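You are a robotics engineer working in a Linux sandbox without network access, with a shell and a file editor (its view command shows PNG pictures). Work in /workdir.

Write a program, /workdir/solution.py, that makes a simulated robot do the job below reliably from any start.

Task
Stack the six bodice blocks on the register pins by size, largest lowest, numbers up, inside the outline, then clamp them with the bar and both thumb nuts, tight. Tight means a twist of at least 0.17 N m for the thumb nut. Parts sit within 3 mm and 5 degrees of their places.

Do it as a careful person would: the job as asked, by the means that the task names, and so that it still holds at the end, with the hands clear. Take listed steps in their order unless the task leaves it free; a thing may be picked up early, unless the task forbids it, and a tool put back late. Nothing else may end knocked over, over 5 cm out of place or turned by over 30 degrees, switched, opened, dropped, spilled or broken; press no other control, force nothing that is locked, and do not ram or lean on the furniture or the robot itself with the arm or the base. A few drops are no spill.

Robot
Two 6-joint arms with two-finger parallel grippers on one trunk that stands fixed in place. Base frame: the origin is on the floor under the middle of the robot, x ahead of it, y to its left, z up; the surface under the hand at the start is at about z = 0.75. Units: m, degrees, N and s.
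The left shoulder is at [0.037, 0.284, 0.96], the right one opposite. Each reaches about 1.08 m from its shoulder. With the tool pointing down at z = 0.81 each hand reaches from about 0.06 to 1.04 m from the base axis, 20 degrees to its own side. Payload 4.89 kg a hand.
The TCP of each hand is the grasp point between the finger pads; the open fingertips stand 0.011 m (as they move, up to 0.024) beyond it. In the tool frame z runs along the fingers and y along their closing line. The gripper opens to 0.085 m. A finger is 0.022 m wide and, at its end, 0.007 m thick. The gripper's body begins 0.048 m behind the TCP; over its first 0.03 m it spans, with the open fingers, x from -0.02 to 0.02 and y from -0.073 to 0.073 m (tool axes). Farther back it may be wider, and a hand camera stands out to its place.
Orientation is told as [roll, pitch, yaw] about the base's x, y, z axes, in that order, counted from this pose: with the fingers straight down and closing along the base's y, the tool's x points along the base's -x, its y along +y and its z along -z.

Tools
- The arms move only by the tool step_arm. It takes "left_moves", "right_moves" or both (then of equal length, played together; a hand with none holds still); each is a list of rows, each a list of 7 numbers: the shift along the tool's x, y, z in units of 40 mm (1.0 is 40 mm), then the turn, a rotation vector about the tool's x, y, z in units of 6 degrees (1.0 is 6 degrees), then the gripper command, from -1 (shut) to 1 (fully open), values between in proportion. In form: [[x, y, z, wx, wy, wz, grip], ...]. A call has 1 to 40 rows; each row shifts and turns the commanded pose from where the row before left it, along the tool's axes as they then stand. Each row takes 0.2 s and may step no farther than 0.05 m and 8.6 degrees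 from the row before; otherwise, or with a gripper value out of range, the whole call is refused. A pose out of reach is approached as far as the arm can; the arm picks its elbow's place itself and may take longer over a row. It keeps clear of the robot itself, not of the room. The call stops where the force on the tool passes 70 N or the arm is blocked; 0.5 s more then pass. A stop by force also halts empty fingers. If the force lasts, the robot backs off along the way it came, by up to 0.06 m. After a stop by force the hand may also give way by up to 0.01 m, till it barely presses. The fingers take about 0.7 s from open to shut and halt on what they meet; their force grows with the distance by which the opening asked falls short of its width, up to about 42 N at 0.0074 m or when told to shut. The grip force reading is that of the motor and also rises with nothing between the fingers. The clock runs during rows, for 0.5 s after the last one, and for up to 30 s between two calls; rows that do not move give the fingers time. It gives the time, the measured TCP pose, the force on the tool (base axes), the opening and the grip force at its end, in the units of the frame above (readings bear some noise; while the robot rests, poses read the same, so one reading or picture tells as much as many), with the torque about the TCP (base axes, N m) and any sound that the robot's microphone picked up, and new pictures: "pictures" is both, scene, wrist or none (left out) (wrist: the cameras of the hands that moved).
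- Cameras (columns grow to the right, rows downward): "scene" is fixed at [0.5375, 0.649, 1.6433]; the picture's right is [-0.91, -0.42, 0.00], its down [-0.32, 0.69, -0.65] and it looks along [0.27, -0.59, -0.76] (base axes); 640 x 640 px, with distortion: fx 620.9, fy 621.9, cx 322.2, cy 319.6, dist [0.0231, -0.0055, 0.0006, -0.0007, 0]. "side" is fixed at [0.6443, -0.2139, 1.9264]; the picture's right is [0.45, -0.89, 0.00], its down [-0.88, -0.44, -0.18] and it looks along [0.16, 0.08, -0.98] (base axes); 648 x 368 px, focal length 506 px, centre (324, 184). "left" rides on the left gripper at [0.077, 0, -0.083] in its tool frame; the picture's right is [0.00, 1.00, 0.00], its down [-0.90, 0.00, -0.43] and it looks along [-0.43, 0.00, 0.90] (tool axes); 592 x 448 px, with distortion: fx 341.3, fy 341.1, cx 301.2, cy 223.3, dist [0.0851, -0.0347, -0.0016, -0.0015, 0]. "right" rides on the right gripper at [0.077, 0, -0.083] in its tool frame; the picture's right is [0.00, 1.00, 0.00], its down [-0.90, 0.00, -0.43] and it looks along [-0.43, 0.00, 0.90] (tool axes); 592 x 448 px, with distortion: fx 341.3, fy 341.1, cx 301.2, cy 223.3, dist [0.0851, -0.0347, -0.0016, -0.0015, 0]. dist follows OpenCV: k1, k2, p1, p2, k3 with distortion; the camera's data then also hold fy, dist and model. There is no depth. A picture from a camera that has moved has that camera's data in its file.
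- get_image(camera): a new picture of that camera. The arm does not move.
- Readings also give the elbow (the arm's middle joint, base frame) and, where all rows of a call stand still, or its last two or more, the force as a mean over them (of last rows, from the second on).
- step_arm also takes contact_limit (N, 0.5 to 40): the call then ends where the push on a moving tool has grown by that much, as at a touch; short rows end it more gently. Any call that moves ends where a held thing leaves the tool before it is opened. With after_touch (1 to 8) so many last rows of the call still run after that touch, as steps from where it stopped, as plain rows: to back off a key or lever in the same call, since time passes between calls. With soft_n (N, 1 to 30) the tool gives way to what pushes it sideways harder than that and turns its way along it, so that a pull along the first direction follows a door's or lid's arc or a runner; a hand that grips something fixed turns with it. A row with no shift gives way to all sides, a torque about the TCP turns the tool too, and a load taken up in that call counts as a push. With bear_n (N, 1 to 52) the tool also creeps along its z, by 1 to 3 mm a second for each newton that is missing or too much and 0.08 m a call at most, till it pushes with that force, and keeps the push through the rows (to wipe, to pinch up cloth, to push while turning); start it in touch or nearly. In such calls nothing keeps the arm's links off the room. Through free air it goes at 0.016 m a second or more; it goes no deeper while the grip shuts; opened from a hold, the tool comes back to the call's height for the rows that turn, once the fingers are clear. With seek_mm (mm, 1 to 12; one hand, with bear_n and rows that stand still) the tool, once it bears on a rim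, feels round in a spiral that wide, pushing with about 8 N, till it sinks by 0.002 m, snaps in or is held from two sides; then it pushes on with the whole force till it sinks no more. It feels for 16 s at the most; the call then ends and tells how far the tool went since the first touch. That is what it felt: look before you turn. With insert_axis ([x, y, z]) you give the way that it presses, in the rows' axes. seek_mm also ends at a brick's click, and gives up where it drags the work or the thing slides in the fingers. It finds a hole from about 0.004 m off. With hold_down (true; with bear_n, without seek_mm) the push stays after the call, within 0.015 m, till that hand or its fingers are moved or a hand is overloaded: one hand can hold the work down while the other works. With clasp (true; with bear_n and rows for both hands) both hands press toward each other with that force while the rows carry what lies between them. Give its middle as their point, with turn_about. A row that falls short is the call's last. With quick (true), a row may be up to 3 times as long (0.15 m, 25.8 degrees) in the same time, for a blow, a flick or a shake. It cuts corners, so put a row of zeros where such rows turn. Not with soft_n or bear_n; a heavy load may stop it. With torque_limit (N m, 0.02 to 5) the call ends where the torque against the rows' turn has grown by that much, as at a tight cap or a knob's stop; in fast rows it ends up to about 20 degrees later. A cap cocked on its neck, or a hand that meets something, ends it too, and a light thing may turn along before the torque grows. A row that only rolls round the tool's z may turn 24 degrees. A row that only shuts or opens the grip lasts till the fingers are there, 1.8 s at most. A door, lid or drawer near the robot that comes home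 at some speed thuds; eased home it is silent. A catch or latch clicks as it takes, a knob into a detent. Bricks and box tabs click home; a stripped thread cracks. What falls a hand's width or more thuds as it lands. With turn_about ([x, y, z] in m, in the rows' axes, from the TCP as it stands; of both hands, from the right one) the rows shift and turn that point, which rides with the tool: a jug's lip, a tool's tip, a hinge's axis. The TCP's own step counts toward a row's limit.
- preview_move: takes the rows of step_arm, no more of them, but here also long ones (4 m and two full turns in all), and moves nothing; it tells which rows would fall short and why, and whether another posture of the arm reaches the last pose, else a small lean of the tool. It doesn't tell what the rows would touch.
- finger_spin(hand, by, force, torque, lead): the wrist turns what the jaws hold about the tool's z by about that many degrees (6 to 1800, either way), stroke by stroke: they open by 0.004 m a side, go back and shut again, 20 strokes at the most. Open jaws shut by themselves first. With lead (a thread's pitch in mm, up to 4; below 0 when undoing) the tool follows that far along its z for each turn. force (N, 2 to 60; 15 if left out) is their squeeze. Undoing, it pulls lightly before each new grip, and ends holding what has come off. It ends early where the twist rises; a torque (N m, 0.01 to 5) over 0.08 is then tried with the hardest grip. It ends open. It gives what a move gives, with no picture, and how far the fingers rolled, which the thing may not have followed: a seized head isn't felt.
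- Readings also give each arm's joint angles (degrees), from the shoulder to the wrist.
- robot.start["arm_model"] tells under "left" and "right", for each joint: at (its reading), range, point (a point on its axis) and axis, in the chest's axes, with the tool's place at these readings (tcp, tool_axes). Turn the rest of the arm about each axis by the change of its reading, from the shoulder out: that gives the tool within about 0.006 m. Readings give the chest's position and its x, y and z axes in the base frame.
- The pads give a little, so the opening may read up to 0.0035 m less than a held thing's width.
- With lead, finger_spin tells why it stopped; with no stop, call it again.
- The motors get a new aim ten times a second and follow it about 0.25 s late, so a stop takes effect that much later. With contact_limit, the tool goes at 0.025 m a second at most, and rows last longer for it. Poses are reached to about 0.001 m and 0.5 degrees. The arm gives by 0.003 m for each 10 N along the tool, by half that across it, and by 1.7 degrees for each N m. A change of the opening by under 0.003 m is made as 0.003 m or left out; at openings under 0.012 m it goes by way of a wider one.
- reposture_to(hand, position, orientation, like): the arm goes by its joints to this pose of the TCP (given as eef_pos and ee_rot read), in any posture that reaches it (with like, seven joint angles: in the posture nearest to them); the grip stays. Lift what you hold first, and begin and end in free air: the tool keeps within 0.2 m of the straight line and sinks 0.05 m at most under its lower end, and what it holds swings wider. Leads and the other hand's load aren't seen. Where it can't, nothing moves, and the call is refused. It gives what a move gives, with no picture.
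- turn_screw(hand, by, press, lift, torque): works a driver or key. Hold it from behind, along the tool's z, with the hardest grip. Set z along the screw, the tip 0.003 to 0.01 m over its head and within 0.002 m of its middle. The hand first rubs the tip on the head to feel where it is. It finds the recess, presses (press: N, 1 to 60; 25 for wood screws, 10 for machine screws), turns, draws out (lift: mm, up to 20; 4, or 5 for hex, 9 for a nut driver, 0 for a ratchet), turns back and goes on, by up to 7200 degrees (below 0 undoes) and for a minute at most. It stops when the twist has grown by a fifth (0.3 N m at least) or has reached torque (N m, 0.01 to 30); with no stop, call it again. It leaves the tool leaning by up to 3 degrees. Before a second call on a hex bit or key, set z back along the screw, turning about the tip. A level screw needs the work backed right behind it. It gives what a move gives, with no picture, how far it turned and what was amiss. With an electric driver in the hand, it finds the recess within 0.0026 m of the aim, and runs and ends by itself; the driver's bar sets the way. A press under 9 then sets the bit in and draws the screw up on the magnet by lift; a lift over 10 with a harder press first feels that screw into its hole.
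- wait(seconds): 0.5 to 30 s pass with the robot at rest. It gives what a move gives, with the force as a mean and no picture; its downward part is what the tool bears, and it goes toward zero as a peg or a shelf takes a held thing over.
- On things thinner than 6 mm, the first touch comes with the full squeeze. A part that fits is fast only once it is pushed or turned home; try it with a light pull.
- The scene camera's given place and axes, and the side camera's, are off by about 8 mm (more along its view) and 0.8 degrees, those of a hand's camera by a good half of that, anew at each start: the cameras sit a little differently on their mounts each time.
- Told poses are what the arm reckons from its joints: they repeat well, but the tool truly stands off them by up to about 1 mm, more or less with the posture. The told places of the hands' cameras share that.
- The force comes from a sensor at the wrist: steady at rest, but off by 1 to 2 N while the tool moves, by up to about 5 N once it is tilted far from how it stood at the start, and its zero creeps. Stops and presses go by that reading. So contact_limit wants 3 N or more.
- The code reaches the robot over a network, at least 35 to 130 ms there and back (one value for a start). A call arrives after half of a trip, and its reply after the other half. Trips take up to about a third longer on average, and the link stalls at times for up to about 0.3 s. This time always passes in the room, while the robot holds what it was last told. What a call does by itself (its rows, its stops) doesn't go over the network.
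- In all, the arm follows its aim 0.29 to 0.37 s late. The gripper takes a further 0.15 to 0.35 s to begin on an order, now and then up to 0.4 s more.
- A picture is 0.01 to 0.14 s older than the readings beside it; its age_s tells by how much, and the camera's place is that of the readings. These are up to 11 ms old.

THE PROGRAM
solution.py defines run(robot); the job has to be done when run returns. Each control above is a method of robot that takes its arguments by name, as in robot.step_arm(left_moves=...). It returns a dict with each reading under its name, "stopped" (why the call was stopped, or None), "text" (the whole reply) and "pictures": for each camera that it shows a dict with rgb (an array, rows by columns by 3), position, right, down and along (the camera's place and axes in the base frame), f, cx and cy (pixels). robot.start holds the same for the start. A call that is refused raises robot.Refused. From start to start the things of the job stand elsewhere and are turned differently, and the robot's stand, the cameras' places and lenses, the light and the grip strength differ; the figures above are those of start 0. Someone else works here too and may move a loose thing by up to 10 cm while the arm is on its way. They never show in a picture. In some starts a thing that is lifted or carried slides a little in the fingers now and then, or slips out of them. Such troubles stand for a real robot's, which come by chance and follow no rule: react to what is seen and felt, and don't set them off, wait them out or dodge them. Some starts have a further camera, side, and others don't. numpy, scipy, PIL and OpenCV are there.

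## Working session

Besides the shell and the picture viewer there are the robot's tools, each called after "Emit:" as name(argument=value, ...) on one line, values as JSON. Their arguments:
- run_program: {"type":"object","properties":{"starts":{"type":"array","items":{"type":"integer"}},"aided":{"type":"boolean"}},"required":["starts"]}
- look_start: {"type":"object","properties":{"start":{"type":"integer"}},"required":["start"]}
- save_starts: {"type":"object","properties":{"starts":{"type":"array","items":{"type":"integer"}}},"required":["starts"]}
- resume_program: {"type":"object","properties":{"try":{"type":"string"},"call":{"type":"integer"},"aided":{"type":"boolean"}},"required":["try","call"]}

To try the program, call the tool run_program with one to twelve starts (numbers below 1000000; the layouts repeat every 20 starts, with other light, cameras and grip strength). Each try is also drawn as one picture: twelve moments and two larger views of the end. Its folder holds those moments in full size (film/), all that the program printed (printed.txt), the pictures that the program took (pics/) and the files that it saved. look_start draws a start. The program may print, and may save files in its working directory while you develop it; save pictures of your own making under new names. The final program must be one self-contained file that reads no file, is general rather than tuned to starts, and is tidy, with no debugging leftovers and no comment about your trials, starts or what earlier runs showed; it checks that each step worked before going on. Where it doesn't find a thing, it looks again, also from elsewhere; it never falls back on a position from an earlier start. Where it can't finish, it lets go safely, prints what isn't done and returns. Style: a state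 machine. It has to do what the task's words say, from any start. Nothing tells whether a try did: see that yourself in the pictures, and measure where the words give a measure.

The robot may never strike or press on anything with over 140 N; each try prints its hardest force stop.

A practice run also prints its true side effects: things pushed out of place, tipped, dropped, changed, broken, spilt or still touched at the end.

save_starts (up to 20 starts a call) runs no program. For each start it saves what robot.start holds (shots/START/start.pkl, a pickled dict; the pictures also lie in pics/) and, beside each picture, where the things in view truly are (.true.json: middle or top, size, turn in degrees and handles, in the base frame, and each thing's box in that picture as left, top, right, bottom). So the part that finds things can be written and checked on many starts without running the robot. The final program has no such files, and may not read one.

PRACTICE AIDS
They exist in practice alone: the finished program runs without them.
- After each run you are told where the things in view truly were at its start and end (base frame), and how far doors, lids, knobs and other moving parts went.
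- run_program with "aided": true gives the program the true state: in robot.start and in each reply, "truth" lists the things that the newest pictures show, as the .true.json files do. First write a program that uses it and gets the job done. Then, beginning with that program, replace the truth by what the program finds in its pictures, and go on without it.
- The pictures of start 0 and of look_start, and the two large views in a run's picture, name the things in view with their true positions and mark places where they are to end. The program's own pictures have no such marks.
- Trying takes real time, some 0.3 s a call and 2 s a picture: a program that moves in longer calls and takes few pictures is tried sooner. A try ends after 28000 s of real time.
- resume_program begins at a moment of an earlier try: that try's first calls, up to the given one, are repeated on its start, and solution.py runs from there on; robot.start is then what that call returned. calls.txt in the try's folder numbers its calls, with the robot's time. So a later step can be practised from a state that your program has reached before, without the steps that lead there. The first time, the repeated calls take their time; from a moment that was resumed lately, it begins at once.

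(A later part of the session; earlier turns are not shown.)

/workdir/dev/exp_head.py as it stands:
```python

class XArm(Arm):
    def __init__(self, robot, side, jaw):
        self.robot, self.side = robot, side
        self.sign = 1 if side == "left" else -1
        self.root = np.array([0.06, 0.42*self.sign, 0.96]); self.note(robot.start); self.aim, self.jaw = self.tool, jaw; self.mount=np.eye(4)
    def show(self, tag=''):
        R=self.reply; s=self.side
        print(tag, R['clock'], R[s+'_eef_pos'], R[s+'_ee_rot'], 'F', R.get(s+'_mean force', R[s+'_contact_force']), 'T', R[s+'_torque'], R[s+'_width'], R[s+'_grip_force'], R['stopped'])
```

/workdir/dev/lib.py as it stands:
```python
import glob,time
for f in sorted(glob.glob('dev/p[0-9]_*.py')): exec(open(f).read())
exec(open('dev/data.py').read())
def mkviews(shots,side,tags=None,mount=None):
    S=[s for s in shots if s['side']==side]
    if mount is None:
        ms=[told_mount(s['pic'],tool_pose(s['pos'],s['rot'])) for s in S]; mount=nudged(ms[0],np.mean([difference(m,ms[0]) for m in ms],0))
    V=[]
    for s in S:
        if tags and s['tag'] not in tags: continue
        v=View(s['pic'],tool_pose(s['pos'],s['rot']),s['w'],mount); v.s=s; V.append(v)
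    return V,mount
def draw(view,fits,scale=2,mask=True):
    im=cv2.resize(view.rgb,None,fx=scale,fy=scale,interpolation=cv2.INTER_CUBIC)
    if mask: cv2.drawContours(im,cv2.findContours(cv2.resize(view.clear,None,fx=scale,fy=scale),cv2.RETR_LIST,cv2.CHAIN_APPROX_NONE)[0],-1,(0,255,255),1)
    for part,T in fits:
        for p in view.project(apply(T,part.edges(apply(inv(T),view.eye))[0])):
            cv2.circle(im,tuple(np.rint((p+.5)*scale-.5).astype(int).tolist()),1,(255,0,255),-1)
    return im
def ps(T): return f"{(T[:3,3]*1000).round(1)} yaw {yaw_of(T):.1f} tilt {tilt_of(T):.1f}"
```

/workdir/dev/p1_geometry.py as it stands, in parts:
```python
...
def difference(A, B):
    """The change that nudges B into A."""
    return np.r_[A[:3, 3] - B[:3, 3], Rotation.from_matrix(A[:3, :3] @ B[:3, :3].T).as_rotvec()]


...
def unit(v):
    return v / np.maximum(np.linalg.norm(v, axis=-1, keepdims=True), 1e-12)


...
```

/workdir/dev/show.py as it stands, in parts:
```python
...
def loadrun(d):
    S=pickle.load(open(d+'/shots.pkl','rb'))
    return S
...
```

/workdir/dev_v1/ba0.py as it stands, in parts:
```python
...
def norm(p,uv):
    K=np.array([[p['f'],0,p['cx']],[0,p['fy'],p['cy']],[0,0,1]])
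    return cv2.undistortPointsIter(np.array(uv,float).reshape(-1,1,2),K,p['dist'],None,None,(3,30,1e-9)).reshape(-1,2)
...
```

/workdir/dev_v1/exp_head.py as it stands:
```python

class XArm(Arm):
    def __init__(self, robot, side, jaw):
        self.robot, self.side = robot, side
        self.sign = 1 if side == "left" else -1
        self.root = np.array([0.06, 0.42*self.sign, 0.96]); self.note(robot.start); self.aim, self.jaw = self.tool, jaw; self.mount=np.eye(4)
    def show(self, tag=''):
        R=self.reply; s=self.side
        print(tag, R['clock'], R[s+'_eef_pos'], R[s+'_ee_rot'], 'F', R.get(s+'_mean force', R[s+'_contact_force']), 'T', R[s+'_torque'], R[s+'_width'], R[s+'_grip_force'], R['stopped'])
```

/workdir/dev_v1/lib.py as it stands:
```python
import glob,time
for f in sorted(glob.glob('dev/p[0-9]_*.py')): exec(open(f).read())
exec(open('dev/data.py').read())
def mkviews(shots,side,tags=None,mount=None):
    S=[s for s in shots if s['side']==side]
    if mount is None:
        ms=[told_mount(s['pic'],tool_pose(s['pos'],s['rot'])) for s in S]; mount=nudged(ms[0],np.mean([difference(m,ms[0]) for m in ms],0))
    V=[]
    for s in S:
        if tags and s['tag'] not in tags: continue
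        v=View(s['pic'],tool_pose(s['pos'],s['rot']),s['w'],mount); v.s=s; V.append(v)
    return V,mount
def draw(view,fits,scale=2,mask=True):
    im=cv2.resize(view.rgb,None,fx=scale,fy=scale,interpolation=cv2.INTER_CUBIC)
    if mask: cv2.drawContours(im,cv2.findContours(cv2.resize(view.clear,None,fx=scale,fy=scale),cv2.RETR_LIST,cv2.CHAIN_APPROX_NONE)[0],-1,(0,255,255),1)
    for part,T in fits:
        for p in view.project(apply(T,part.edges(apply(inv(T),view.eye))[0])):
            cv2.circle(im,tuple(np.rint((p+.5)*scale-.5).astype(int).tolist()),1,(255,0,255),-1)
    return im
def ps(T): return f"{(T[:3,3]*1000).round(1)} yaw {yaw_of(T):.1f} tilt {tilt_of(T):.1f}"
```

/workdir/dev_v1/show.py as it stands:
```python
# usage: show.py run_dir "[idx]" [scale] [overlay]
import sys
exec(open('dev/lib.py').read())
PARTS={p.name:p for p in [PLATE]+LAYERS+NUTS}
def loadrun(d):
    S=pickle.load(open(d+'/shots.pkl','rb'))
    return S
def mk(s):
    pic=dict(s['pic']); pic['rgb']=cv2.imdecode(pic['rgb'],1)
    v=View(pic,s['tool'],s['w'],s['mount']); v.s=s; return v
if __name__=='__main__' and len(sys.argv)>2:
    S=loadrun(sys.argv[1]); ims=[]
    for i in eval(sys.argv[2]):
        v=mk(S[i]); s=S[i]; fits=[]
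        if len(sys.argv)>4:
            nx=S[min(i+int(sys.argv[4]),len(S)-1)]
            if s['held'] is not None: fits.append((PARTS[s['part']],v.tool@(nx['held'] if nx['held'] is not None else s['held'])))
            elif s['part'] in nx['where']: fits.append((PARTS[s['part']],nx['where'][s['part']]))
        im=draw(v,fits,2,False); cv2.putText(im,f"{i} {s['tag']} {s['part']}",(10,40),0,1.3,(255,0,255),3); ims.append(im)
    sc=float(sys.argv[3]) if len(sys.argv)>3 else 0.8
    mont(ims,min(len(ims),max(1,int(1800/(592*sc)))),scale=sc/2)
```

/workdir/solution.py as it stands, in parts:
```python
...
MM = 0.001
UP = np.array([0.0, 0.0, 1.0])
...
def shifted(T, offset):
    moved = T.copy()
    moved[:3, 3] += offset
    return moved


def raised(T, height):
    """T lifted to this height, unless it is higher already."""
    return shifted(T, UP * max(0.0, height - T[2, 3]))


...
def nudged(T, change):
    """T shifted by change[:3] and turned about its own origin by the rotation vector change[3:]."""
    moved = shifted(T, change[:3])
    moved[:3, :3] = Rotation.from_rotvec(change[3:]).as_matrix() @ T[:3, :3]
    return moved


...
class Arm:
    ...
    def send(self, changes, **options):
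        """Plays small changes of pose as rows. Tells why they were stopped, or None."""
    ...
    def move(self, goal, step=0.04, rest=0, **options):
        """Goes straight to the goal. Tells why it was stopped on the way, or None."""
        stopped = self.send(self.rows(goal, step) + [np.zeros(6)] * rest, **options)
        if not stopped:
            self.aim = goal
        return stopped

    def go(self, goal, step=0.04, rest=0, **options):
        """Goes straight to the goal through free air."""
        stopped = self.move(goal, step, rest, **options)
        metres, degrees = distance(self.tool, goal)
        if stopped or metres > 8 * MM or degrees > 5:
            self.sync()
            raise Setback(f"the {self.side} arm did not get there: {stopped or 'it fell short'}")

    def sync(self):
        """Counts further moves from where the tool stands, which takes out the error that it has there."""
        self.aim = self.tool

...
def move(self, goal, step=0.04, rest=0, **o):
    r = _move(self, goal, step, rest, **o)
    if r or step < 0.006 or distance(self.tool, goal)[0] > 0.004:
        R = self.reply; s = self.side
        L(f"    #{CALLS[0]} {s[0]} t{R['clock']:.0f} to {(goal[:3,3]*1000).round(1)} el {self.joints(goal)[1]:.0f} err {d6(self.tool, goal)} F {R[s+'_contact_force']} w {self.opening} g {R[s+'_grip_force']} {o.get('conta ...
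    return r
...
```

```bash
cd /workdir && rm -rf runs/*/pics; awk '/FIND first thumb nut/{f=1} f' runs/022_start124/log.txt | cut -c1-235 | sed -n '1,50p'; echo ======; awk '/FIND clamp bar/{f=1} f' runs/022_start130/log.txt | cut -c1-200 | sed -n '1,22p'
```

```text
FIND first thumb nut #365 t715
    fit_nut first thumb nut [137, 138, 139, 140] sup 0.80 h 0.98 w 0.74 vis 1.00 [679.6 158.8 764.8] yaw 0.0 tilt 0.7 d [0. 0. 0. 0. 0. 0.]
    plan left rpy [ -0.   1. -15.] grip [  0.   0. -15.] [ 0.   0.  12.9] joints [-11.  93.  -4.   1.] rest False cpu 1.8
PICK first thumb nut #369 t731
    fit first thumb nut [141, 142] sup 0.45 h 0.52 w 0.05 vis 1.00 [679.4 158.7 764.3] yaw -0.1 tilt 0.7 d [-0.1 -0.  -0.5  0.1 -0.  -0.1]
FIND first thumb nut #373 t744
    fit_nut first thumb nut [143, 144, 145, 146] sup 0.83 h 0.92 w 0.73 vis 1.00 [673.7 243.3 764.9] yaw 119.8 tilt 1.1 d [0. 0. 0. 0. 0. 0.]
    plan left rpy [-1. -1. -0.] grip [   0.    0. -120.] [ 0.   0.  12.8] joints [ -4. 100.   3.   1.] rest False cpu 1.7
PICK first thumb nut #380 t764
    fit first thumb nut [147, 148] sup 0.81 h 0.89 w 0.75 vis 1.00 [674.2 243.6 764.2] yaw 119.5 tilt 1.0 d [ 0.5  0.3 -0.7  0.   0.2 -0.3]
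    #386 l t780 to [674.1 243.8 777.1] el 100 err [ 0.5  0.3  0.2 -0.2 -0.1 -0. ] F [-0.5, -0.3, 0.2] w 0.038 g 0.1 5 
ALIGN first thumb nut #389 t785
    best_fit first thumb nut [150] sup 0.87 h 0.78 w 0.87 vis 0.61 [781.2 271.  872.6] yaw 119.9 tilt 2.2 d [-0.4  0.4  1.   0.8  1.9 -0. ]
    fit register plate [149, 150] sup 0.84 h 0.65 w 0.81 vis 0.92 [787.7 200.7 766.6] yaw -90.0 tilt 0.0 d [ 0.   0.1  0.5  0.  -0.  -0.1]
    best_fit first thumb nut [151] sup 0.89 h 0.76 w 0.89 vis 0.61 [762.2 200.7 840.1] yaw 120.0 tilt 0.5 d [ 0.3 -0.1 -0.5 -0.   0.2  0. ]
    fit register plate [149, 150, 151] sup 0.84 h 0.68 w 0.80 vis 0.92 [787.7 200.7 766.6] yaw -90.0 tilt 0.0 d [-0.  0. -0.  0. -0.  0.]
INSERT first thumb nut #393 t792
    #394 l t794 to [760.9 200.9 851.2] el 80 err [-0.6  0.2 -0.6  0.2  0.1  0. ] F [-0.8, 0.6, -0.4] w 0.0239 g 38.6  
    #395 l t795 to [760.9 200.9 850.2] el 80 err [ 0.2 -1.  -0.5  0.2  0.1  0. ] F [-1.3, 0.4, 0.1] w 0.0239 g 39.0  
    #396 l t797 to [760.9 200.9 842.2] el 81 err [-0.  -0.5  1.   0.3  0.1  0. ] F [-0.7, 0.0, 0.5] w 0.0239 g 38.8 4 row 9 (left hand): the force on the tool changed by as much as w
    #398 l t816 to [760.9 200.9 853.2] el 80 err [ -2.4   0.9 -10.7   0.3  -0.6   2.2] F [2.1, -4.9, -8.8] w 0.0237 g 38.5  
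  !! Setback('the left arm did not get there: it fell short')
RECOVER first thumb nut #398 t816
    #400 l t819 to [758.5 201.8 885. ] el 80 err [0.4 1.5 4.7 0.2 0.  0. ] F [-1.5, 0.5, -21.7] w 0.0237 g 38.5  
ALIGN first thumb nut #400 t819
    #402 l t823 to [781.  270.9 885. ] el 76 err [ 0.5  2.   5.9  0.   0.2 -0.1] F [-1.4, -0.2, -21.0] w 0.0237 g 38.5  
    best_fit first thumb nut [153] sup 0.87 h 0.98 w 0.87 vis 0.66 [782.7 273.1 875.2] yaw 117.0 tilt 26.2 d [ 2.   0.2 -3.2  0.3 23.7 -0. ]
    fit register plate [152, 153] sup 0.10 h 0.05 w 0.09 vis 0.93 [787.6 201.2 766.2] yaw -90.3 tilt 0.0 d [-0.1  0.4 -0.4  0.   0.  -0.3]
    search [152, 153]
    fit register plate [152, 153] sup 0.10 h 0.05 w 0.09 vis 0.93 [787.6 201.2 766.2] yaw -90.3 tilt 0.0 d [-0.1  0.4 -0.4  0.   0.  -0.3]
    #403 l t826 to [ 695.3  265.6 1057.6] el 79 err [ 0.7  1.8  5.3  0.3  0.2 -0. ] F [-1.3, -0.6, -22.4] w 0.0237 g 38.5  
    #404 l t828 to [ 680.8  145.4 1055.5] el 69 err [ 0.3  1.3  6.1  0.1 -0.2 -0.2] F [-0.9, 0.2, 0.9] w 0.0237 g 39.1  
    search [152, 153, 154, 155]
ALIGN first thumb nut #404 t828
    #405 l t832 to [772.9 130.8 885. ] el 68 err [-0.3  1.4  4.5  0.3  0.2 -0.1] F [-1.4, 0.3, 0.3] w 0.0237 g 38.7  
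    #406 l t834 to [772.5 270.8 885. ] el 77 err [ 0.3  2.1  4.9  0.3  0.2 -0.1] F [-0.9, 0.2, 0.2] w 0.0237 g 38.4  
    best_fit first thumb nut [157] sup 0.90 h 0.97 w 0.90 vis 0.66 [773.9 273.3 872.5] yaw 119.3 tilt 25.7 d [-0.2  0.1 -1.7 -3.  -0.5  2.3]
    fit register plate [156, 157] sup 0.04 h 0.04 w 0.02 vis 0.87 [787.  200.8 766.4] yaw -90.3 tilt 0.0 d [-0.7  0.1 -0.2 -0.   0.  -0.3]
    search [156, 157]
    fit register plate [156, 157] sup 0.04 h 0.04 w 0.02 vis 0.87 [787.  200.8 766.4] yaw -90.3 tilt 0.0 d [-0.7  0.1 -0.2 -0.   0.  -0.3]
    #407 l t836 to [ 695.3  265.6 1057.6] el 79 err [0.4 2.1 4.8 0.1 0.2 0.1] F [-1.0, -0.7, -0.6] w 0.0237 g 38.8  
    #408 l t838 to [ 680.8  145.4 1055.5] el 69 err [ 0.3  1.2  5.1  0.2 -0.  -0.2] F [-1.2, 0.7, 0.7] w 0.0237 g 38.7  
    search [156, 157, 158, 159]
ALIGN first thumb nut #408 t838
    #409 l t841 to [770.5 129.4 885. ] el 68 err [ 0.3  1.5  4.6  0.1 -0.   0. ] F [-1.4, -0.2, -0.1] w 0.0237 g 38.6  
    #410 l t843 to [774.  269.3 885. ] el 77 err [-0.2  1.7  4.9  0.1 -0.   0. ] F [-0.7, 0.1, 0.2] w 0.0237 g 38.9  
    best_fit first thumb nut [161] sup 0.90 h 0.97 w 0.90 vis 0.67 [775.  271.3 872.3] yaw 117.8 tilt 25.6 d [ 0.1  0.  -0.2  0.1  0.1 -0.1]
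    fit register plate [160, 161] sup 0.03 h 0.05 w 0.03 vis 0.83 [788.2 200.7 766.5] yaw -91.1 tilt 0.0 d [ 0.5  0.  -0.1  0.   0.  -1.2]
    search [160, 161]
    fit register plate [160, 161] sup 0.03 h 0.05 w 0.03 vis 0.83 [788.2 200.7 766.5] yaw -91.1 tilt 0.0 d [ 0.5  0.  -0.1  0.   0.  -1.2]
======
FIND clamp bar #198 t432
    fit clamp bar [86, 87, 88] sup 0.67 h 0.67 w 0.64 vis 1.00 [763.9 327.6 774.9] yaw 5.7 tilt 0.0 d [-0.5  0.1 -0.3  0.1  0.   0.3]
    plan left rpy [ -0.  -0. -84.] grip [  0.   0. -90.] [ 0.  0. 13.] joints [  3.  85. -88.   1.] rest False cpu 0.2
PICK clamp bar #201 t439
    fit clamp bar [89, 90] sup 0.76 h 0.55 w 0.76 vis 1.00 [764.3 328.5 774.8] yaw 5.7 tilt 0.4 d [ 0.3  0.9 -0.1 -0.4 -0.1  0.1]
    #207 l t452 to [764.2 328.6 787.8] el 85 err [ 0.3 -0.1 -0.3 -0.  -0.1 -0. ] F [0.2, -0.4, 0.4] w 0.0304 g 0.1 5 
ALIGN clamp bar #210 t457
    best_fit clamp bar [92] sup 0.73 h 0.71 w 0.73 vis 0.62 [846.6 217.1 872.4] yaw 84.9 tilt 0.4 d [ 0.6  0.6 -0.2  0.7  0.2 -0.6]
    fit register plate [91, 92] sup 0.88 h 0.78 w 0.87 vis 0.97 [821.6 147.8 765.5] yaw -94.3 tilt 0.0 d [ 0.4 -0.4 -0.7  0.   0.   0. ]
    best_fit clamp bar [93] sup 0.71 h 0.57 w 0.71 vis 0.61 [820.3 148.  836. ] yaw 86.0 tilt 1.9 d [-1.   0.1  2.  -0.7  1.8  0.1]
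    fit register plate [91, 92, 93] sup 0.89 h 0.77 w 0.86 vis 0.97 [821.6 147.9 765.6] yaw -94.4 tilt 0.0 d [-0.   0.1  0.1  0.   0.  -0. ]
INSERT clamp bar #214 t466
    #215 l t468 to [821.8 147.4 842.5] el 62 err [-0.2 -0.   0.3  0.1 -0.  -0.2] F [0.6, -0.3, -0.2] w 0.016 g 37.0  
    #216 l t470 to [821.8 147.4 833.5] el 62 err [-0.6 -0.   6.4  0.1  0.1 -0.2] F [0.1, -0.3, -0.9] w 0.016 g 37.0 4 row 6 (left hand): the force on the tool changed by as much as w
    #217 l t471 to [821.8 147.4 844.5] el 62 err [ 0.2 -0.4  0.6  0.1  0.1 -0.2] F [0.0, -0.3, -0.7] w 0.016 g 36.4  
ALIGN clamp bar #217 t471
    best_fit clamp bar [95] sup 0.71 h 0.59 w 0.71 vis 0.61 [845.6 216.3 875.1] yaw 85.6 tilt 2.5 d [-1.   0.   1.1  0.   0.3  0.2]
    fit register plate [94, 95] sup 0.88 h 0.80 w 0.87 vis 0.97 [821.6 148.1 765.4] yaw -94.4 tilt 0.0 d [-0.   0.2 -0.2  0.  -0.  -0. ]
    best_fit clamp bar [96] sup 0.67 h 0.63 w 0.67 vis 0.61 [823.1 147.9 833.8] yaw 85.4 tilt 0.2 d [ 0.7  0.1 -0.4  0.3  0.1 -0.2]
    fit register plate [94, 95, 96] sup 0.89 h 0.80 w 0.87 vis 0.97 [821.6 148.1 765.3] yaw -94.4 tilt 0.0 d [ 0.  -0.  -0.1  0.  -0.  -0. ]
INSERT clamp bar #223 t481
    #224 l t483 to [822.1 147.6 841.6] el 63 err [ 0.6  0.3  0.1  0.2  0.  -0.2] F [0.6, -0.7, -0.5] w 0.016 g 36.6  
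```

```bash
cd /workdir && awk '/FIND clamp bar/{f=1} f' runs/022_start130/log.txt | cut -c1-170 | sed -n '22,200p' | grep -v "register plate" | awk 'NR<60'; python3 dev/show.py runs/022_start130 "[93,96]" 1.5 0
```

```text
    #224 l t483 to [822.1 147.6 841.6] el 63 err [ 0.6  0.3  0.1  0.2  0.  -0.2] F [0.6, -0.7, -0.5] w 0.016 g 36.6  
    #225 l t484 to [822.1 147.6 840.6] el 63 err [-0.8 -0.3 -0.1  0.2  0.  -0.2] F [0.2, -0.3, -0.7] w 0.016 g 36.6  
    #226 l t486 to [822.1 147.6 832.6] el 63 err [-1.1 -0.6  3.9  0.2  0.3 -0.2] F [0.1, -0.2, -0.2] w 0.016 g 37.2 4 row 7 (left hand): the force on the tool changed by 
    #227 l t487 to [822.1 147.6 843.6] el 63 err [ 1.2  0.   0.2 -0.  -0.2  0.3] F [0.3, -0.3, -1.1] w 0.016 g 36.8  
ALIGN clamp bar #227 t487
SET_DOWN clamp bar #227 t487
    #232 l t500 to [764.  326.9 773.3] el 86 err [ 0.1  0.6 15.  -0.1 -0.2  0.3] F [-0.1, -0.4, 0.3] w 0.016 g 37.1 4 row 14 (left hand): the force on the tool changed by
    #234 l t502 to [764.  328.2 803.3] el 85 err [ 0.3  0.  -0.5  0.   0.   0. ] F [0.7, -0.2, -0.8] w 0.0296 g 0.0  
FIND clamp bar #236 t505
    fit clamp bar [97, 98, 99] sup 0.64 h 0.67 w 0.54 vis 1.00 [764.4 326.1 773.8] yaw 5.9 tilt 0.0 d [-0.1 -2.  -4.2  0.   0.2  0.2]
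    plan left rpy [  0.  -0. -84.] grip [  0.   0. -90.] [ 0.  0. 13.] joints [  3.  85. -87.   1.] rest False cpu 0.2
PICK clamp bar #240 t516
    fit clamp bar [100, 101] sup 0.79 h 0.56 w 0.79 vis 1.00 [764.1 326.1 774. ] yaw 6.1 tilt 0.9 d [-0.3  0.   0.2 -0.9 -0.1  0.2]
    #246 l t529 to [764.  326.3 787. ] el 85 err [ 0.8  0.5  0.   0.3  0.2 -0.3] F [-0.3, 0.0, 0.0] w 0.0296 g 0.1 5 
ALIGN clamp bar #249 t534
    best_fit clamp bar [103] sup 0.69 h 0.69 w 0.69 vis 0.62 [847.8 217.7 872.3] yaw 85.4 tilt 0.9 d [ 0.4  1.1  0.7  0.5  0.9 -0.3]
    best_fit clamp bar [104] sup 0.65 h 0.57 w 0.65 vis 0.62 [820.3 148.6 835.2] yaw 85.6 tilt 1.8 d [-1.4  0.3  2.3 -0.4  1.9  0.1]
INSERT clamp bar #253 t543
    #254 l t545 to [821.6 147.6 841.4] el 63 err [-0.2  0.2  0.   0.   0.4 -0.1] F [-0.1, -0.7, 0.0] w 0.016 g 37.1  
    #255 l t547 to [821.6 147.6 832.4] el 63 err [-0.5  0.1  6.8  0.   0.5 -0.1] F [0.5, -0.5, 0.1] w 0.016 g 36.3 4 row 6 (left hand): the force on the tool changed by a
    #256 l t548 to [821.6 147.6 843.4] el 63 err [ 0.8 -0.6  0.4 -0.1  0.   0. ] F [0.0, -0.7, -0.6] w 0.016 g 36.9  
ALIGN clamp bar #256 t548
    best_fit clamp bar [106] sup 0.72 h 0.70 w 0.72 vis 0.62 [847.7 216.3 873.7] yaw 85.4 tilt 0.8 d [ 1.  -0.2 -1.8  0.4 -1.5 -0.1]
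    best_fit clamp bar [107] sup 0.72 h 0.60 w 0.72 vis 0.62 [821.4 147.8 835.4] yaw 86.0 tilt 1.1 d [-0.8  0.1  1.4 -0.4  1.4  0.1]
INSERT clamp bar #262 t558
    #263 l t560 to [821.7 147.6 841.5] el 62 err [-0.1  0.1  0.3  0.2  0.1 -0.2] F [-0.1, 0.1, 0.4] w 0.016 g 37.1  
    #264 l t561 to [821.7 147.6 832.5] el 63 err [-0.4 -0.2  7.3  0.2  0.1 -0.2] F [-0.1, -0.3, 0.3] w 0.016 g 36.3 4 row 5 (left hand): the force on the tool changed by 
    #265 l t562 to [821.7 147.6 843.5] el 62 err [ 0.5  0.5  0.1 -0.4 -0.1 -0.2] F [0.2, -0.3, -0.2] w 0.016 g 36.6  
ALIGN clamp bar #265 t562
SET_DOWN clamp bar #265 t562
    #270 l t575 to [764.  327.5 773.4] el 86 err [ 0.8  0.5 14.1 -0.1  0.2  0.3] F [-0.1, -0.4, 0.7] w 0.016 g 37.9 4 row 14 (left hand): the force on the tool changed by
    #272 l t578 to [764.8 328.6 802.5] el 85 err [-0.9 -0.2  0.   0.   0.   0. ] F [0.5, -0.8, -0.4] w 0.0304 g 0.1  
FIND clamp bar #274 t581
    fit clamp bar [108, 109, 110] sup 0.66 h 0.67 w 0.60 vis 1.00 [765.1 326.6 774. ] yaw 5.9 tilt 0.6 d [-0.1 -1.4 -3.1 -0.  -0.8  0.2]
    plan left rpy [  1.  -0. -84.] grip [  0.   0. -90.] [ 0.  0. 13.] joints [  3.  86. -87.   1.] rest False cpu 0.2
PICK clamp bar #278 t591
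    fit clamp bar [111, 112] sup 0.78 h 0.54 w 0.76 vis 1.00 [764.6 326.7 774.1] yaw 6.0 tilt 1.1 d [-0.5  0.   0.  -0.7 -0.1  0.1]
    #284 l t604 to [764.5 326.9 787.1] el 86 err [0.2 0.2 0.  0.4 0.  0.1] F [0.1, -0.1, -0.1] w 0.0304 g 0.1 5 
ALIGN clamp bar #287 t609
    best_fit clamp bar [114] sup 0.74 h 0.73 w 0.74 vis 0.61 [847.  217.1 872.1] yaw 85.4 tilt 0.4 d [ 0.   0.6  0.6  0.1  0.7 -0.4]
    best_fit clamp bar [115] sup 0.75 h 0.62 w 0.75 vis 0.61 [820.6 148.6 834.3] yaw 85.5 tilt 1.2 d [-0.7  0.1  1.4 -0.1  1.4  0.1]
INSERT clamp bar #291 t619
    #292 l t620 to [821.5 147.6 842.8] el 62 err [ 0.3 -0.2 -0.1  0.1  0.1  0.4] F [0.1, -0.6, -0.1] w 0.016 g 36.9  
    #293 l t622 to [821.5 147.6 833.8] el 62 err [-0.1 -0.2  5.9  0.1  0.1  0.4] F [-0.7, 0.0, 0.1] w 0.016 g 36.6 4 row 7 (left hand): the force on the tool changed by a
    #294 l t623 to [821.5 147.6 844.8] el 62 err [ 0.6 -0.1 -0.3  0.1  0.1 -0.1] F [0.1, -0.4, -0.7] w 0.016 g 37.1  
ALIGN clamp bar #294 t623
    best_fit clamp bar [117] sup 0.74 h 0.70 w 0.74 vis 0.62 [848.2 216.  872. ] yaw 85.4 tilt 0.8 d [ 0.8 -0.1 -1.8 -0.6 -1.6 -0.1]
    best_fit clamp bar [118] sup 0.71 h 0.64 w 0.71 vis 0.61 [821.9 147.8 835.7] yaw 85.5 tilt 1.9 d [-0.7  0.1  1.6  0.1  1.6  0.1]
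INSERT clamp bar #300 t634
    #301 l t635 to [821.5 147.4 843. ] el 61 err [-0.4  0.5  0.1 -0.  -0.3 -0.1] F [0.0, -0.2, 0.1] w 0.016 g 36.8  
    #302 l t636 to [821.5 147.4 842. ] el 61 err [ 0.4  0.1  0.1 -0.  -0.3 -0.1] F [0.0, 0.2, -0.2] w 0.016 g 36.9  
    #303 l t638 to [821.5 147.4 834. ] el 62 err [-0.2  0.1  6.1 -0.  -0.3 -0.1] F [0.0, -0.2, -0.7] w 0.016 g 37.2 4 row 6 (left hand): the force on the tool changed by 
    #304 l t639 to [821.5 147.4 845. ] el 61 err [-0.3 -0.3 -0.2  0.2  0.1 -0.1] F [0.0, -0.5, -0.3] w 0.016 g 36.3  
ALIGN clamp bar #304 t639
SET_DOWN clamp bar #304 t639
    #309 l t652 to [763.9 327.5 774.4] el 87 err [ 0.1  0.8 13.2  0.2  0.3  0.2] F [-0.1, -0.5, 1.2] w 0.016 g 36.9 4 row 16 (left hand): the force on the tool changed by
    #311 l t655 to [763.9 328.7 802.6] el 86 err [ 0.  -0.3 -0.3  0.   0.   0. ] F [0.0, -0.1, -0.3] w 0.0304 g 0.1  
FIND clamp bar #313 t658
    fit clamp bar [119, 120, 121] sup 0.66 h 0.68 w 0.62 vis 1.00 [764.2 327.6 774.2] yaw 6.1 tilt 0.3 d [-0.3 -0.8 -2.   0.  -0.5  0.5]
```

View /workdir/v/a.png

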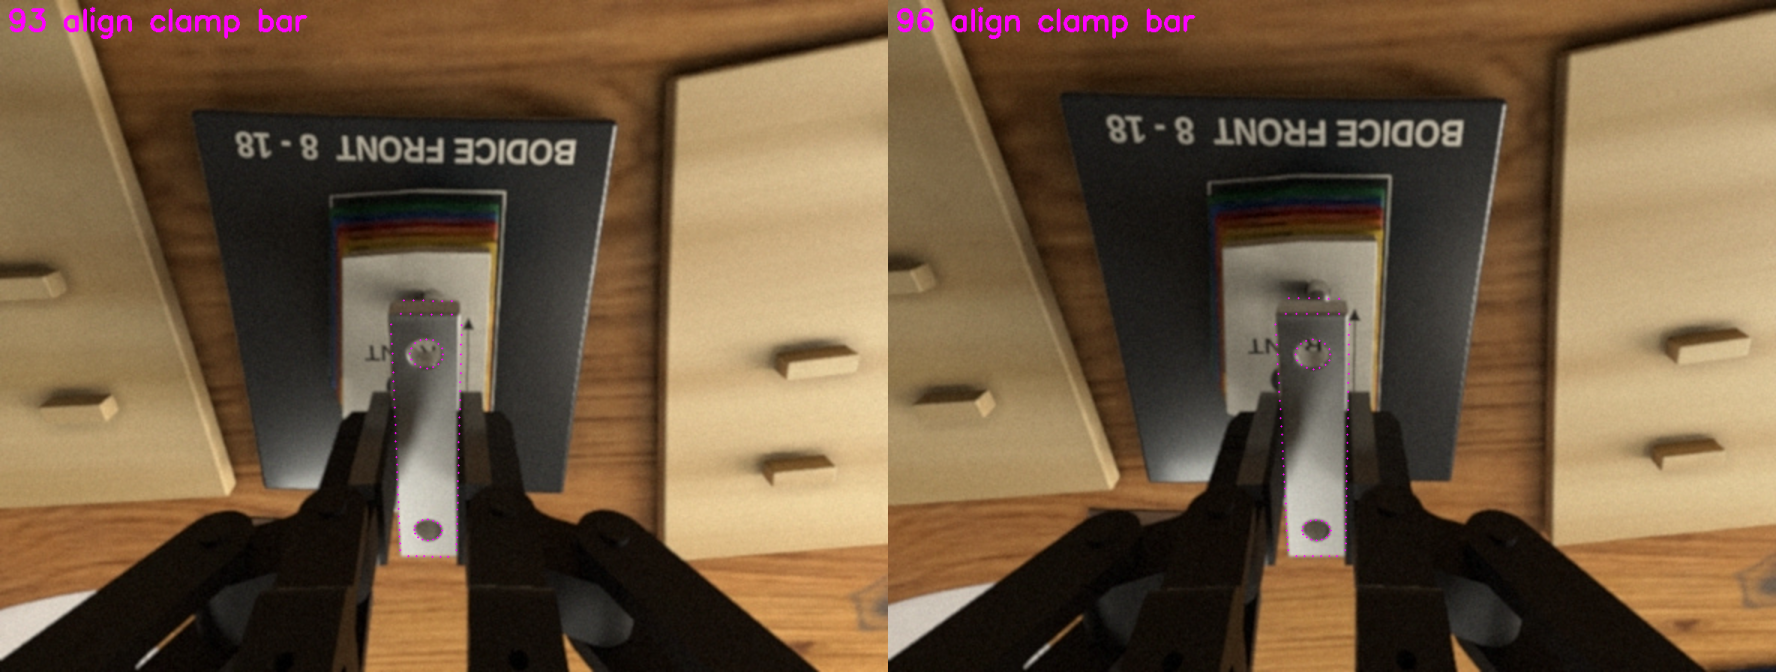

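```bash
cd /workdir && cat dev/p[123]_*.py dev/exp_head.py > solution.py && cat >> solution.py <<'EOF'

def run(robot):
    a = XArm(robot, "left", 0.0); a.show('start'); top = a.aim
    for off, yaw in (((0,0,0),0), ((0.0015,0.0015,0),0), ((-0.002,-0.001,0),0), ((0.0,0.0,0),2.5)):
        a.go(nudged(top, np.r_[off,0,0,np.radians(yaw)]), step=0.003)
        a.move(shifted(a.aim, -9*MM*UP), step=1*MM, contact_limit=4); a.show('touch')
        down = -UP @ a.tool[:3, :3]
        a.send([np.zeros(6)] * 3, bear_n=5, seek_mm=3, insert_axis=down.tolist()); a.show('seek'); a.sync()
        print([l for l in a.reply['text'].split('\n') if 'since' in l])
        a.move(raised(a.aim, top[2,3]), step=0.003, contact_limit=8, pictures="wrist"); a.show('up')
EOF
grep -n "INSERT" -A3 runs/022_start130/log.txt | cut -c1-130 | head -40
```

```text
25:INSERT block 18 #46 t126
26-    #47 l t128 to [839.6 136.1 838.9] el 54 err [ 0.9 -0.2  0.2  0.1 -0.   0.1] F [-0.2, -0.6, -0.4] w 0.0601 g 36.6  
27-    #48 l t129 to [839.6 136.1 837.9] el 54 err [-0.4  0.4  0.1  0.1 -0.   0.1] F [-0.1, -0.2, -0.6] w 0.0601 g 36.8  
28-    #49 l t132 to [839.6 136.1 829.9] el 54 err [ 0.2  0.3 -0.3  0.1 -0.   0.1] F [-0.1, -0.7, -0.1] w 0.0601 g 37.0 4 
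--
45:INSERT block 16 #73 t179
46-    #74 l t181 to [839.4 137.  839. ] el 53 err [-0.  -0.5 -0.3 -0.3 -0.1  0. ] F [0.1, -1.3, 0.2] w 0.0568 g 36.2  
47-    #75 l t182 to [839.4 137.  838. ] el 53 err [-0.4  1.  -0.3 -0.3 -0.1  0. ] F [-0.2, -0.8, -0.1] w 0.0568 g 36.3  
48-    #76 l t185 to [839.4 137.  830. ] el 54 err [-0.3  0.3 -0.6 -0.3 -0.1  0. ] F [0.0, -0.6, 0.4] w 0.0568 g 36.5 4 
--
65:INSERT block 14 #100 t233
66-    #101 l t235 to [837.9 137.7 839.4] el 54 err [-0.   0.  -0.   0.1  0.2  0. ] F [-0.2, -0.4, 0.1] w 0.054 g 36.5  
67-    #102 l t237 to [837.9 137.7 830.4] el 55 err [ 0.1 -0.2  0.5  0.1  0.2  0. ] F [0.3, -0.5, 0.5] w 0.054 g 36.3 4 
68-    #103 l t240 to [837.9 137.7 797.7] el 56 err [ 0.4  0.4  0.8 -0.1  0.2  0. ] F [-0.8, -0.3, 3.3] w 0.054 g 36.5 16 
--
84:INSERT block 12 #128 t289
85-    #129 r t290 to [831.4 138.4 843.6] el 23 err [ 0.3 -0.2 -0.4  0.1  0.3  0.2] F [0.2, 0.6, -0.2] w 0.0508 g 36.7  
86-    #130 r t293 to [831.4 138.4 834.6] el 24 err [ 0.3 -0.1 -1.   0.1  0.3  0.2] F [0.0, 0.1, 0.2] w 0.0508 g 36.8 4 
87-    #131 r t296 to [831.4 138.4 806.5] el 26 err [ 0.7 -0.1 -0.1  0.1  0.2  0.2] F [0.3, 0.5, 1.2] w 0.0508 g 36.2 16 
--
103:INSERT block 10 #155 t347
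104-    #156 l t348 to [835.9 139.6 841. ] el 55 err [ 0.3  0.6  0.4 -0.1  0.3 -0.2] F [0.1, -0.5, 0.6] w 0.048 g 36.1  
105-    #157 l t350 to [835.9 139.6 840. ] el 55 err [-0.3 -0.5  0.2 -0.1  0.3 -0.2] F [0.2, -0.2, 0.6] w 0.048 g 36.8  
106-    #158 l t352 to [835.9 139.6 832. ] el 56 err [-0.1 -0.3  0.1 -0.1  0.3 -0.2] F [0.7, -0.6, -0.2] w 0.048 g 36.6 4 
--
123:INSERT block 8 #187 t414
124-    #188 l t415 to [833.4 140.4 842.8] el 61 err [-0.4  0.7 -0.3 -0.1 -0.1 -0. ] F [-0.4, -0.6, -0.6] w 0.0449 g 36.4  
125-    #189 l t416 to [833.4 140.4 841.8] el 61 err [ 0.2 -0.7 -0.6 -0.1 -0.1 -0. ] F [-0.5, -0.4, 0.1] w 0.0449 g 36.5  
126-    #190 l t418 to [833.4 140.4 833.8] el 61 err [ 0.  -0.6 -0.5 -0.1 -0.1 -0. ] F [0.3, -0.3, -0.6] w 0.0449 g 37.2 4 
--
143:INSERT clamp bar #214 t466
144-    #215 l t468 to [821.8 147.4 842.5] el 62 err [-0.2 -0.   0.3  0.1 -0.  -0.2] F [0.6, -0.3, -0.2] w 0.016 g 37.0  
145-    #216 l t470 to [821.8 147.4 833.5] el 62 err [-0.6 -0.   6.4  0.1  0.1 -0.2] F [0.1, -0.3, -0.9] w 0.016 g 37.0 4 row 6 (l
146-    #217 l t471 to [821.8 147.4 844.5] el 62 err [ 0.2 -0.4  0.6  0.1  0.1 -0.2] F [0.0, -0.3, -0.7] w 0.016 g 36.4  
--
152:INSERT clamp bar #223 t481
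153-    #224 l t483 to [822.1 147.6 841.6] el 63 err [ 0.6  0.3  0.1  0.2  0.  -0.2] F [0.6, -0.7, -0.5] w 0.016 g 36.6  
154-    #225 l t484 to [822.1 147.6 840.6] el 63 err [-0.8 -0.3 -0.1  0.2  0.  -0.2] F [0.2, -0.3, -0.7] w 0.016 g 36.6  
155-    #226 l t486 to [822.1 147.6 832.6] el 63 err [-1.1 -0.6  3.9  0.2  0.3 -0.2] F [0.1, -0.2, -0.2] w 0.016 g 37.2 4 row 7 (l
--
```

Emit:
resume_program(try="runs/022_start130", call=215)

```text
start 130: the program ran to its end; ended at 520 s after 16 calls; force stops 0; side effects: nest bar is still touched; picture: runs/023_start130/film.png
truly, at the start (base frame, m): register plate middle [0.824, 0.138, 0.785], turned -94.0 degrees; bodice block middle [0.867, 0.377, 0.77], turned -87.0 degrees; bodice block middle [0.829, 0.0, 0.77], turned -92.0 degrees; bodice block middle [0.876, 0.289, 0.77], turned -83.0 degrees; bodice block middle [0.827, -0.184, 0.77], turned -91.0 degrees; bodice block middle [0.855, 0.473, 0.77], turned -82.0 degrees; bodice block middle [0.826, -0.088, 0.77], turned -87.0 degrees; clamp bar middle [0.765, 0.328, 0.771], turned 6.0 degrees; thumb nut middle [0.701, 0.137, 0.757], turned -65.0 degrees; thumb nut middle [0.702, -0.076, 0.766], turned -111.0 degrees; bar parts board middle [0.835, 0.375, 0.758], turned -84.0 degrees; top rail middle [0.738, -0.375, 0.772], turned -90.0 degrees
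truly, at the end (base frame, m): register plate middle [0.824, 0.138, 0.785], turned -94.0 degrees; bodice block middle [0.833, 0.137, 0.769], turned -94.0 degrees; bodice block middle [0.832, 0.137, 0.775], turned -94.0 degrees; bodice block middle [0.832, 0.139, 0.781], turned -94.0 degrees; bodice block middle [0.831, 0.139, 0.787], turned -94.0 degrees; bodice block middle [0.831, 0.14, 0.793], turned -94.0 degrees; bodice block middle [0.83, 0.141, 0.799], turned -94.0 degrees; clamp bar middle [0.823, 0.148, 0.827], turned 86.0 degrees; thumb nut middle [0.701, 0.137, 0.757], turned -65.0 degrees; thumb nut middle [0.702, -0.076, 0.766], turned -111.0 degrees; bar parts board middle [0.835, 0.375, 0.758], turned -84.0 degrees; nut parts board middle [0.798, -0.092, 0.758], turned -90.0 degrees; grading ruler middle [1.172, 0.021, 0.751], turned -98.0 degrees; back pattern piece middle [1.119, -0.08, 0.751], its own corners [[0.966, -0.026, 0.75], [1.032, -0.207, 0.75], [1.335, -0.038, 0.753], [1.335, -0.013, 0.753]], 100% lying open; end knob middle [0.738, -0.518, 0.769], turned -90.0 degrees; top rail middle [0.738, -0.375, 0.772], turned -90.0 degrees
w's line, as far along as the tool got
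seek 481.6 [0.8202, 0.1475, 0.8264] [0.1, -1.8, -3.9] F [-0.94, -0.58, 3.74] T [0.09, 0.0, -0.03] 0.016 37.1 stopped in row 3 (left hand): it sank and bears again, or is held from two sides; the commanded pose is now the measured one
['the left tool went since the first touch: [-0.0013, 0.0004, -0.0026]']
up 483.5 [0.8199, 0.1476, 0.8425] [0.1, -1.8, -3.9] F [-0.3, -0.8, -0.7] T [0.13, -0.03, -0.01] 0.016 37.2 None
touch 486.6 [0.823, 0.1485, 0.8411] [0.1, -1.8, -3.9] F [0.6, -0.6, 0.2] T [0.08, 0.08, 0.0] 0.016 36.7 stopped in row 6 (left hand): the force on the tool changed by as much as was asked; the commanded pose now lies on the row's line, as far along as the tool got
seek 491.6 [0.8217, 0.1486, 0.8284] [-0.3, -0.9, -3.8] F [-0.31, -0.93, 3.05] T [0.05, 0.02, -0.01] 0.016 36.9 stopped in row 3 (left hand): it sank and bears again, or is held from two sides; the commanded pose is now the measured one
['the left tool went since the first touch: [-0.0012, 0.0, -0.0125]']
up 493.4 [0.8214, 0.1485, 0.8427] [-0.2, -1.0, -3.8] F [-0.1, -0.3, -0.4] T [0.04, 0.0, 0.0] 0.016 36.6 None
touch 497.4 [0.8199, 0.1471, 0.835] [0.3, -2.2, -4.3] F [0.4, 0.3, -0.8] T [0.08, 0.09, 0.02] 0.016 36.8 stopped in row 10 (left hand): the force on the tool changed by as much as was asked; the commanded pose now lies on the row's line, as far along as the tool got
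seek 506.0 [0.8211, 0.1481, 0.8264] [-0.1, -1.6, -4.4] F [0.35, 0.6, 4.02] T [0.09, 0.1, -0.02] 0.016 36.2 stopped in row 3 (left hand): it sank and bears again, or is held from two sides; the commanded pose is now the measured one
['the left tool went since the first touch: [0.001, 0.0011, -0.0026]']
up 507.9 [0.8212, 0.1482, 0.8421] [-0.1, -1.5, -4.3] F [0.1, -0.5, -0.2] T [0.07, 0.02, -0.02] 0.016 36.3 None
touch 510.4 [0.8222, 0.1476, 0.8411] [0.2, -2.2, -1.8] F [0.3, 0.0, 1.2] T [-0.02, 0.05, 0.0] 0.016 36.9 stopped in row 5 (left hand): the force on the tool changed by as much as was asked; the commanded pose now lies on the row's line, as far along as the tool got
seek 518.2 [0.8212, 0.1485, 0.8289] [0.1, -1.8, -4.2] F [-1.21, -0.43, 3.9] T [0.05, 0.07, -0.01] 0.016 36.2 stopped in row 3 (left hand): it sank and bears again, or is held from two sides; the commanded pose is now the measured one
['the left tool went since the first touch: [-0.0011, 0.0008, -0.0121]']
up 520.0 [0.8214, 0.1486, 0.843] [0.1, -1.9, -4.2] F [0.0, -0.5, -0.5] T [0.07, 0.0, -0.01] 0.016 37.0 None
```

```bash
cd /workdir && cat dev/p[123]_*.py dev/exp_head.py > solution.py && cat >> solution.py <<'EOF'

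def run(robot):
    a = XArm(robot, "left", 0.0); top = a.aim
    def show(t): R=a.reply; print(t, R['clock'], R['left_eef_pos'], R['left_ee_rot'], R['left_width'], (R['stopped'] or 'None')[28:90])
    for off, yaw in (((0.0015,0.0015,0),0), ((-0.002,-0.001,0),0), ((0.0,0.0,0),2.5), ((0.001,0.0,0),-4), ((0.0,0.008,0),0)):
        a.go(nudged(top, np.r_[off,0,0,np.radians(yaw)]), step=0.003)
        a.move(shifted(a.aim, -8*MM*UP), step=1*MM, contact_limit=4); show('touch')
        down = -UP @ a.tool[:3, :3]
        a.send([np.zeros(6)] * 3, bear_n=6, seek_mm=3, insert_axis=down.tolist()); show('seek'); a.sync()
        print([l for l in a.reply['text'].split('\n') if 'since' in l])
        a.move(raised(a.aim, top[2,3]), step=0.003, contact_limit=8, pictures="wrist"); show('up')
EOF
```

```text
(no output)
```

Emit:
resume_program(try="runs/022_start130", call=48)

```text
start 130: the program ran to its end; ended at 208 s after 20 calls; force stops 0; side effects: nest size18 is still touched; picture: runs/024_start130/film.png
truly, at the start (base frame, m): register plate middle [0.824, 0.138, 0.785], turned -94.0 degrees; bodice block middle [0.867, 0.377, 0.77], turned -87.0 degrees; bodice block middle [0.829, 0.0, 0.77], turned -92.0 degrees; bodice block middle [0.876, 0.289, 0.77], turned -83.0 degrees; bodice block middle [0.827, -0.184, 0.77], turned -91.0 degrees; bodice block middle [0.855, 0.473, 0.77], turned -82.0 degrees; bodice block middle [0.826, -0.088, 0.77], turned -87.0 degrees; clamp bar middle [0.765, 0.328, 0.771], turned 6.0 degrees; thumb nut middle [0.701, 0.137, 0.757], turned -65.0 degrees; thumb nut middle [0.702, -0.076, 0.766], turned -111.0 degrees; bar parts board middle [0.835, 0.375, 0.758], turned -84.0 degrees; top rail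 middle [0.738, -0.375, 0.772], turned -90.0 degrees
truly, at the end (base frame, m): register plate middle [0.824, 0.137, 0.785], turned -95.0 degrees; bodice block middle [0.829, 0.146, 0.823], turned -94.0 degrees; bodice block middle [0.829, 0.0, 0.77], turned -92.0 degrees; bodice block middle [0.876, 0.289, 0.77], turned -83.0 degrees; bodice block middle [0.827, -0.184, 0.77], turned -91.0 degrees; bodice block middle [0.855, 0.473, 0.77], turned -82.0 degrees; bodice block middle [0.826, -0.088, 0.77], turned -87.0 degrees; clamp bar middle [0.765, 0.328, 0.771], turned 6.0 degrees; thumb nut middle [0.701, 0.137, 0.757], turned -65.0 degrees; thumb nut middle [0.702, -0.076, 0.766], turned -111.0 degrees; bar parts board middle [0.835, 0.375, 0.758], turned -84.0 degrees; nut parts board middle [0.798, -0.092, 0.758], turned -90.0 degrees; grading ruler middle [1.172, 0.021, 0.751], turned -98.0 degrees; back pattern piece middle [1.119, -0.08, 0.751], its own corners [[0.966, -0.026, 0.75], [1.032, -0.207, 0.75], [1.335, -0.038, 0.753], [1.335, -0.013, 0.753]], 100% lying open; end knob middle [0.738, -0.518, 0.769], turned -90.0 degrees; top rail middle [0.738, -0.375, 0.772], turned -90.0 degrees
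touch 132.4 [0.8414, 0.1379, 0.8349] [0.1, -0.1, -4.1] 0.0601 : the force on the tool changed by as much as was asked; the c
seek 136.9 [0.8399, 0.1374, 0.823] [-0.3, -0.2, -4.1] 0.0601 : it sank and bears again, or is held from two sides; the comm
['the left tool went since the first touch: [-0.0012, -0.0007, -0.012]']
up 138.9 [0.8399, 0.1372, 0.8377] [-0.3, -0.2, -4.1] 0.0601 
touch 142.2 [0.8384, 0.1357, 0.8339] [0.2, -0.4, -4.2] 0.0601 : the force on the tool changed by as much as was asked; the c
seek 152.0 [0.8394, 0.1362, 0.7852] [-0.1, 0.2, -5.1] 0.0601 : it sank and bears again, or is held from two sides; the comm
['the left tool went since the first touch: [0.0009, 0.0007, -0.0378]']
up 156.3 [0.8395, 0.1364, 0.8369] [-0.1, 0.3, -5.0] 0.0601 
touch 159.2 [0.8398, 0.137, 0.8345] [0.2, 0.2, -1.6] 0.0601 : the force on the tool changed by as much as was asked; the c
seek 166.8 [0.8387, 0.137, 0.8229] [0.1, -0.4, -3.1] 0.0601 : it sank and bears again, or is held from two sides; the comm
['the left tool went since the first touch: [-0.0009, 0.0001, -0.0115]']
up 168.8 [0.8386, 0.137, 0.8374] [0.1, -0.4, -3.1] 0.0601 
touch 171.8 [0.8405, 0.1362, 0.835] [0.2, 0.1, -8.0] 0.0601 : the force on the tool changed by as much as was asked; the c
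seek 184.1 [0.8373, 0.1353, 0.8227] [0.5, -0.6, -6.0] 0.0601 : it sank and bears again, or is held from two sides; the comm
['the left tool went since the first touch: [-0.0034, -0.001, -0.0121]']
up 186.1 [0.8375, 0.1353, 0.8378] [0.5, -0.6, -6.0] 0.0601 
touch 189.7 [0.8395, 0.1446, 0.8351] [0.2, 0.0, -4.4] 0.0601 : the force on the tool changed by as much as was asked; the c
seek 207.0 [0.8366, 0.1438, 0.8349] [0.0, -0.3, -5.0] 0.0601 
['the left tool went since the first touch: [-0.0028, -0.0008, 0.0]']
up 208.2 [0.8362, 0.1452, 0.8351] [0.0, -0.2, -4.0] 0.0601
```

```bash
cd /workdir && cat > dev/t19.py <<'EOF'
import sys; sys.argv=sys.argv[:1]; exec(open('dev/show.py').read())
rows=[]
for run in sorted(glob.glob('runs/019_*')+glob.glob('runs/022_*')):
    try: S=loadrun(run)
    except Exception: continue
    for i in range(1,len(S)-3):
        s=S[i]
        if s['tag']=='align' and S[i-1]['tag']=='pick' and s['held'] is not None and S[i+2]['tag']=='align' and S[i+2]['held'] is not None:
            h0,h1=s['held'],S[i+2]['held']; d=difference(h1,h0); ray=unit(h0[:3,3]-s['mount'][:3,3])
            al=d[:3]@ray; rows.append((run[5:],i,s['part'],al/MM,np.linalg.norm(d[:3]-al*ray)/MM,np.degrees(np.linalg.norm(d[3:])),(d*np.r_[[1000]*3,[57.3]*3]).round(1)))
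for kind in ('block','bar','nut'):
    R=[r for r in rows if kind in r[2] and not (kind=='nut' and r[0].startswith('019'))]; a=np.array([r[3:6] for r in R])
    print(kind,len(R),'along med/sd',np.median(a[:,0]).round(2),(1.48*np.median(abs(a[:,0]-np.median(a[:,0])))).round(2),'across med',np.median(a[:,1]).round(2),'rot med',np.median(a[:,2]).round(2))
    for r in R:
        if abs(r[3])>2.2 or r[4]>1.6 or r[5]>3.5: print('   ',r[0],r[1],r[2],r[6])
EOF
python3 dev/t19.py
```

```text
block 120 along med/sd -0.08 0.43 across med 0.38 rot med 0.48
    022_start101 71 block 10 [-4.4  0.   1.2  0.4 -7.  -1.2]
    022_start114 36 block 18 [-0.6  0.6 -0.3 -0.4  3.6 -0. ]
    022_start114 61 block 14 [-0.9  0.5 -0.1 -0.5  3.7  0.6]
    022_start114 81 block 10 [ 5.4  0.7 -0.  -0.7  7.5 -0.8]
    022_start125 31 block 18 [ 1.3 -0.2  0.1 -0.1 -4.9 -0. ]
    022_start125 71 block 10 [-2.4  0.4  0.6 -0.5 -3.9 -0.3]
    022_start125 96 block 8 [-2.6 -0.1  1.4  0.3 -4.4 -0.9]
bar 28 along med/sd -0.19 0.68 across med 0.58 rot med 1.05
    019_start114 96 clamp bar [ 0.4  0.1  2.2 -0.4 -0.1  0.4]
    022_start116 91 clamp bar [ 2.4  0.5 -3.5 -0.5  2.4 -0.3]
    022_start124 119 clamp bar [ 2.  -0.3 -2.2 -1.   1.6 -0.1]
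nut 23 along med/sd -0.51 0.46 across med 0.54 rot med 1.03
    022_start114 138 first thumb nut [ 0.5  0.  -1.6 -0.8 -5.6  0.2]
    022_start127 119 second thumb nut [ 0.3 -1.1 -0.5 -0.   3.6 -0. ]
```

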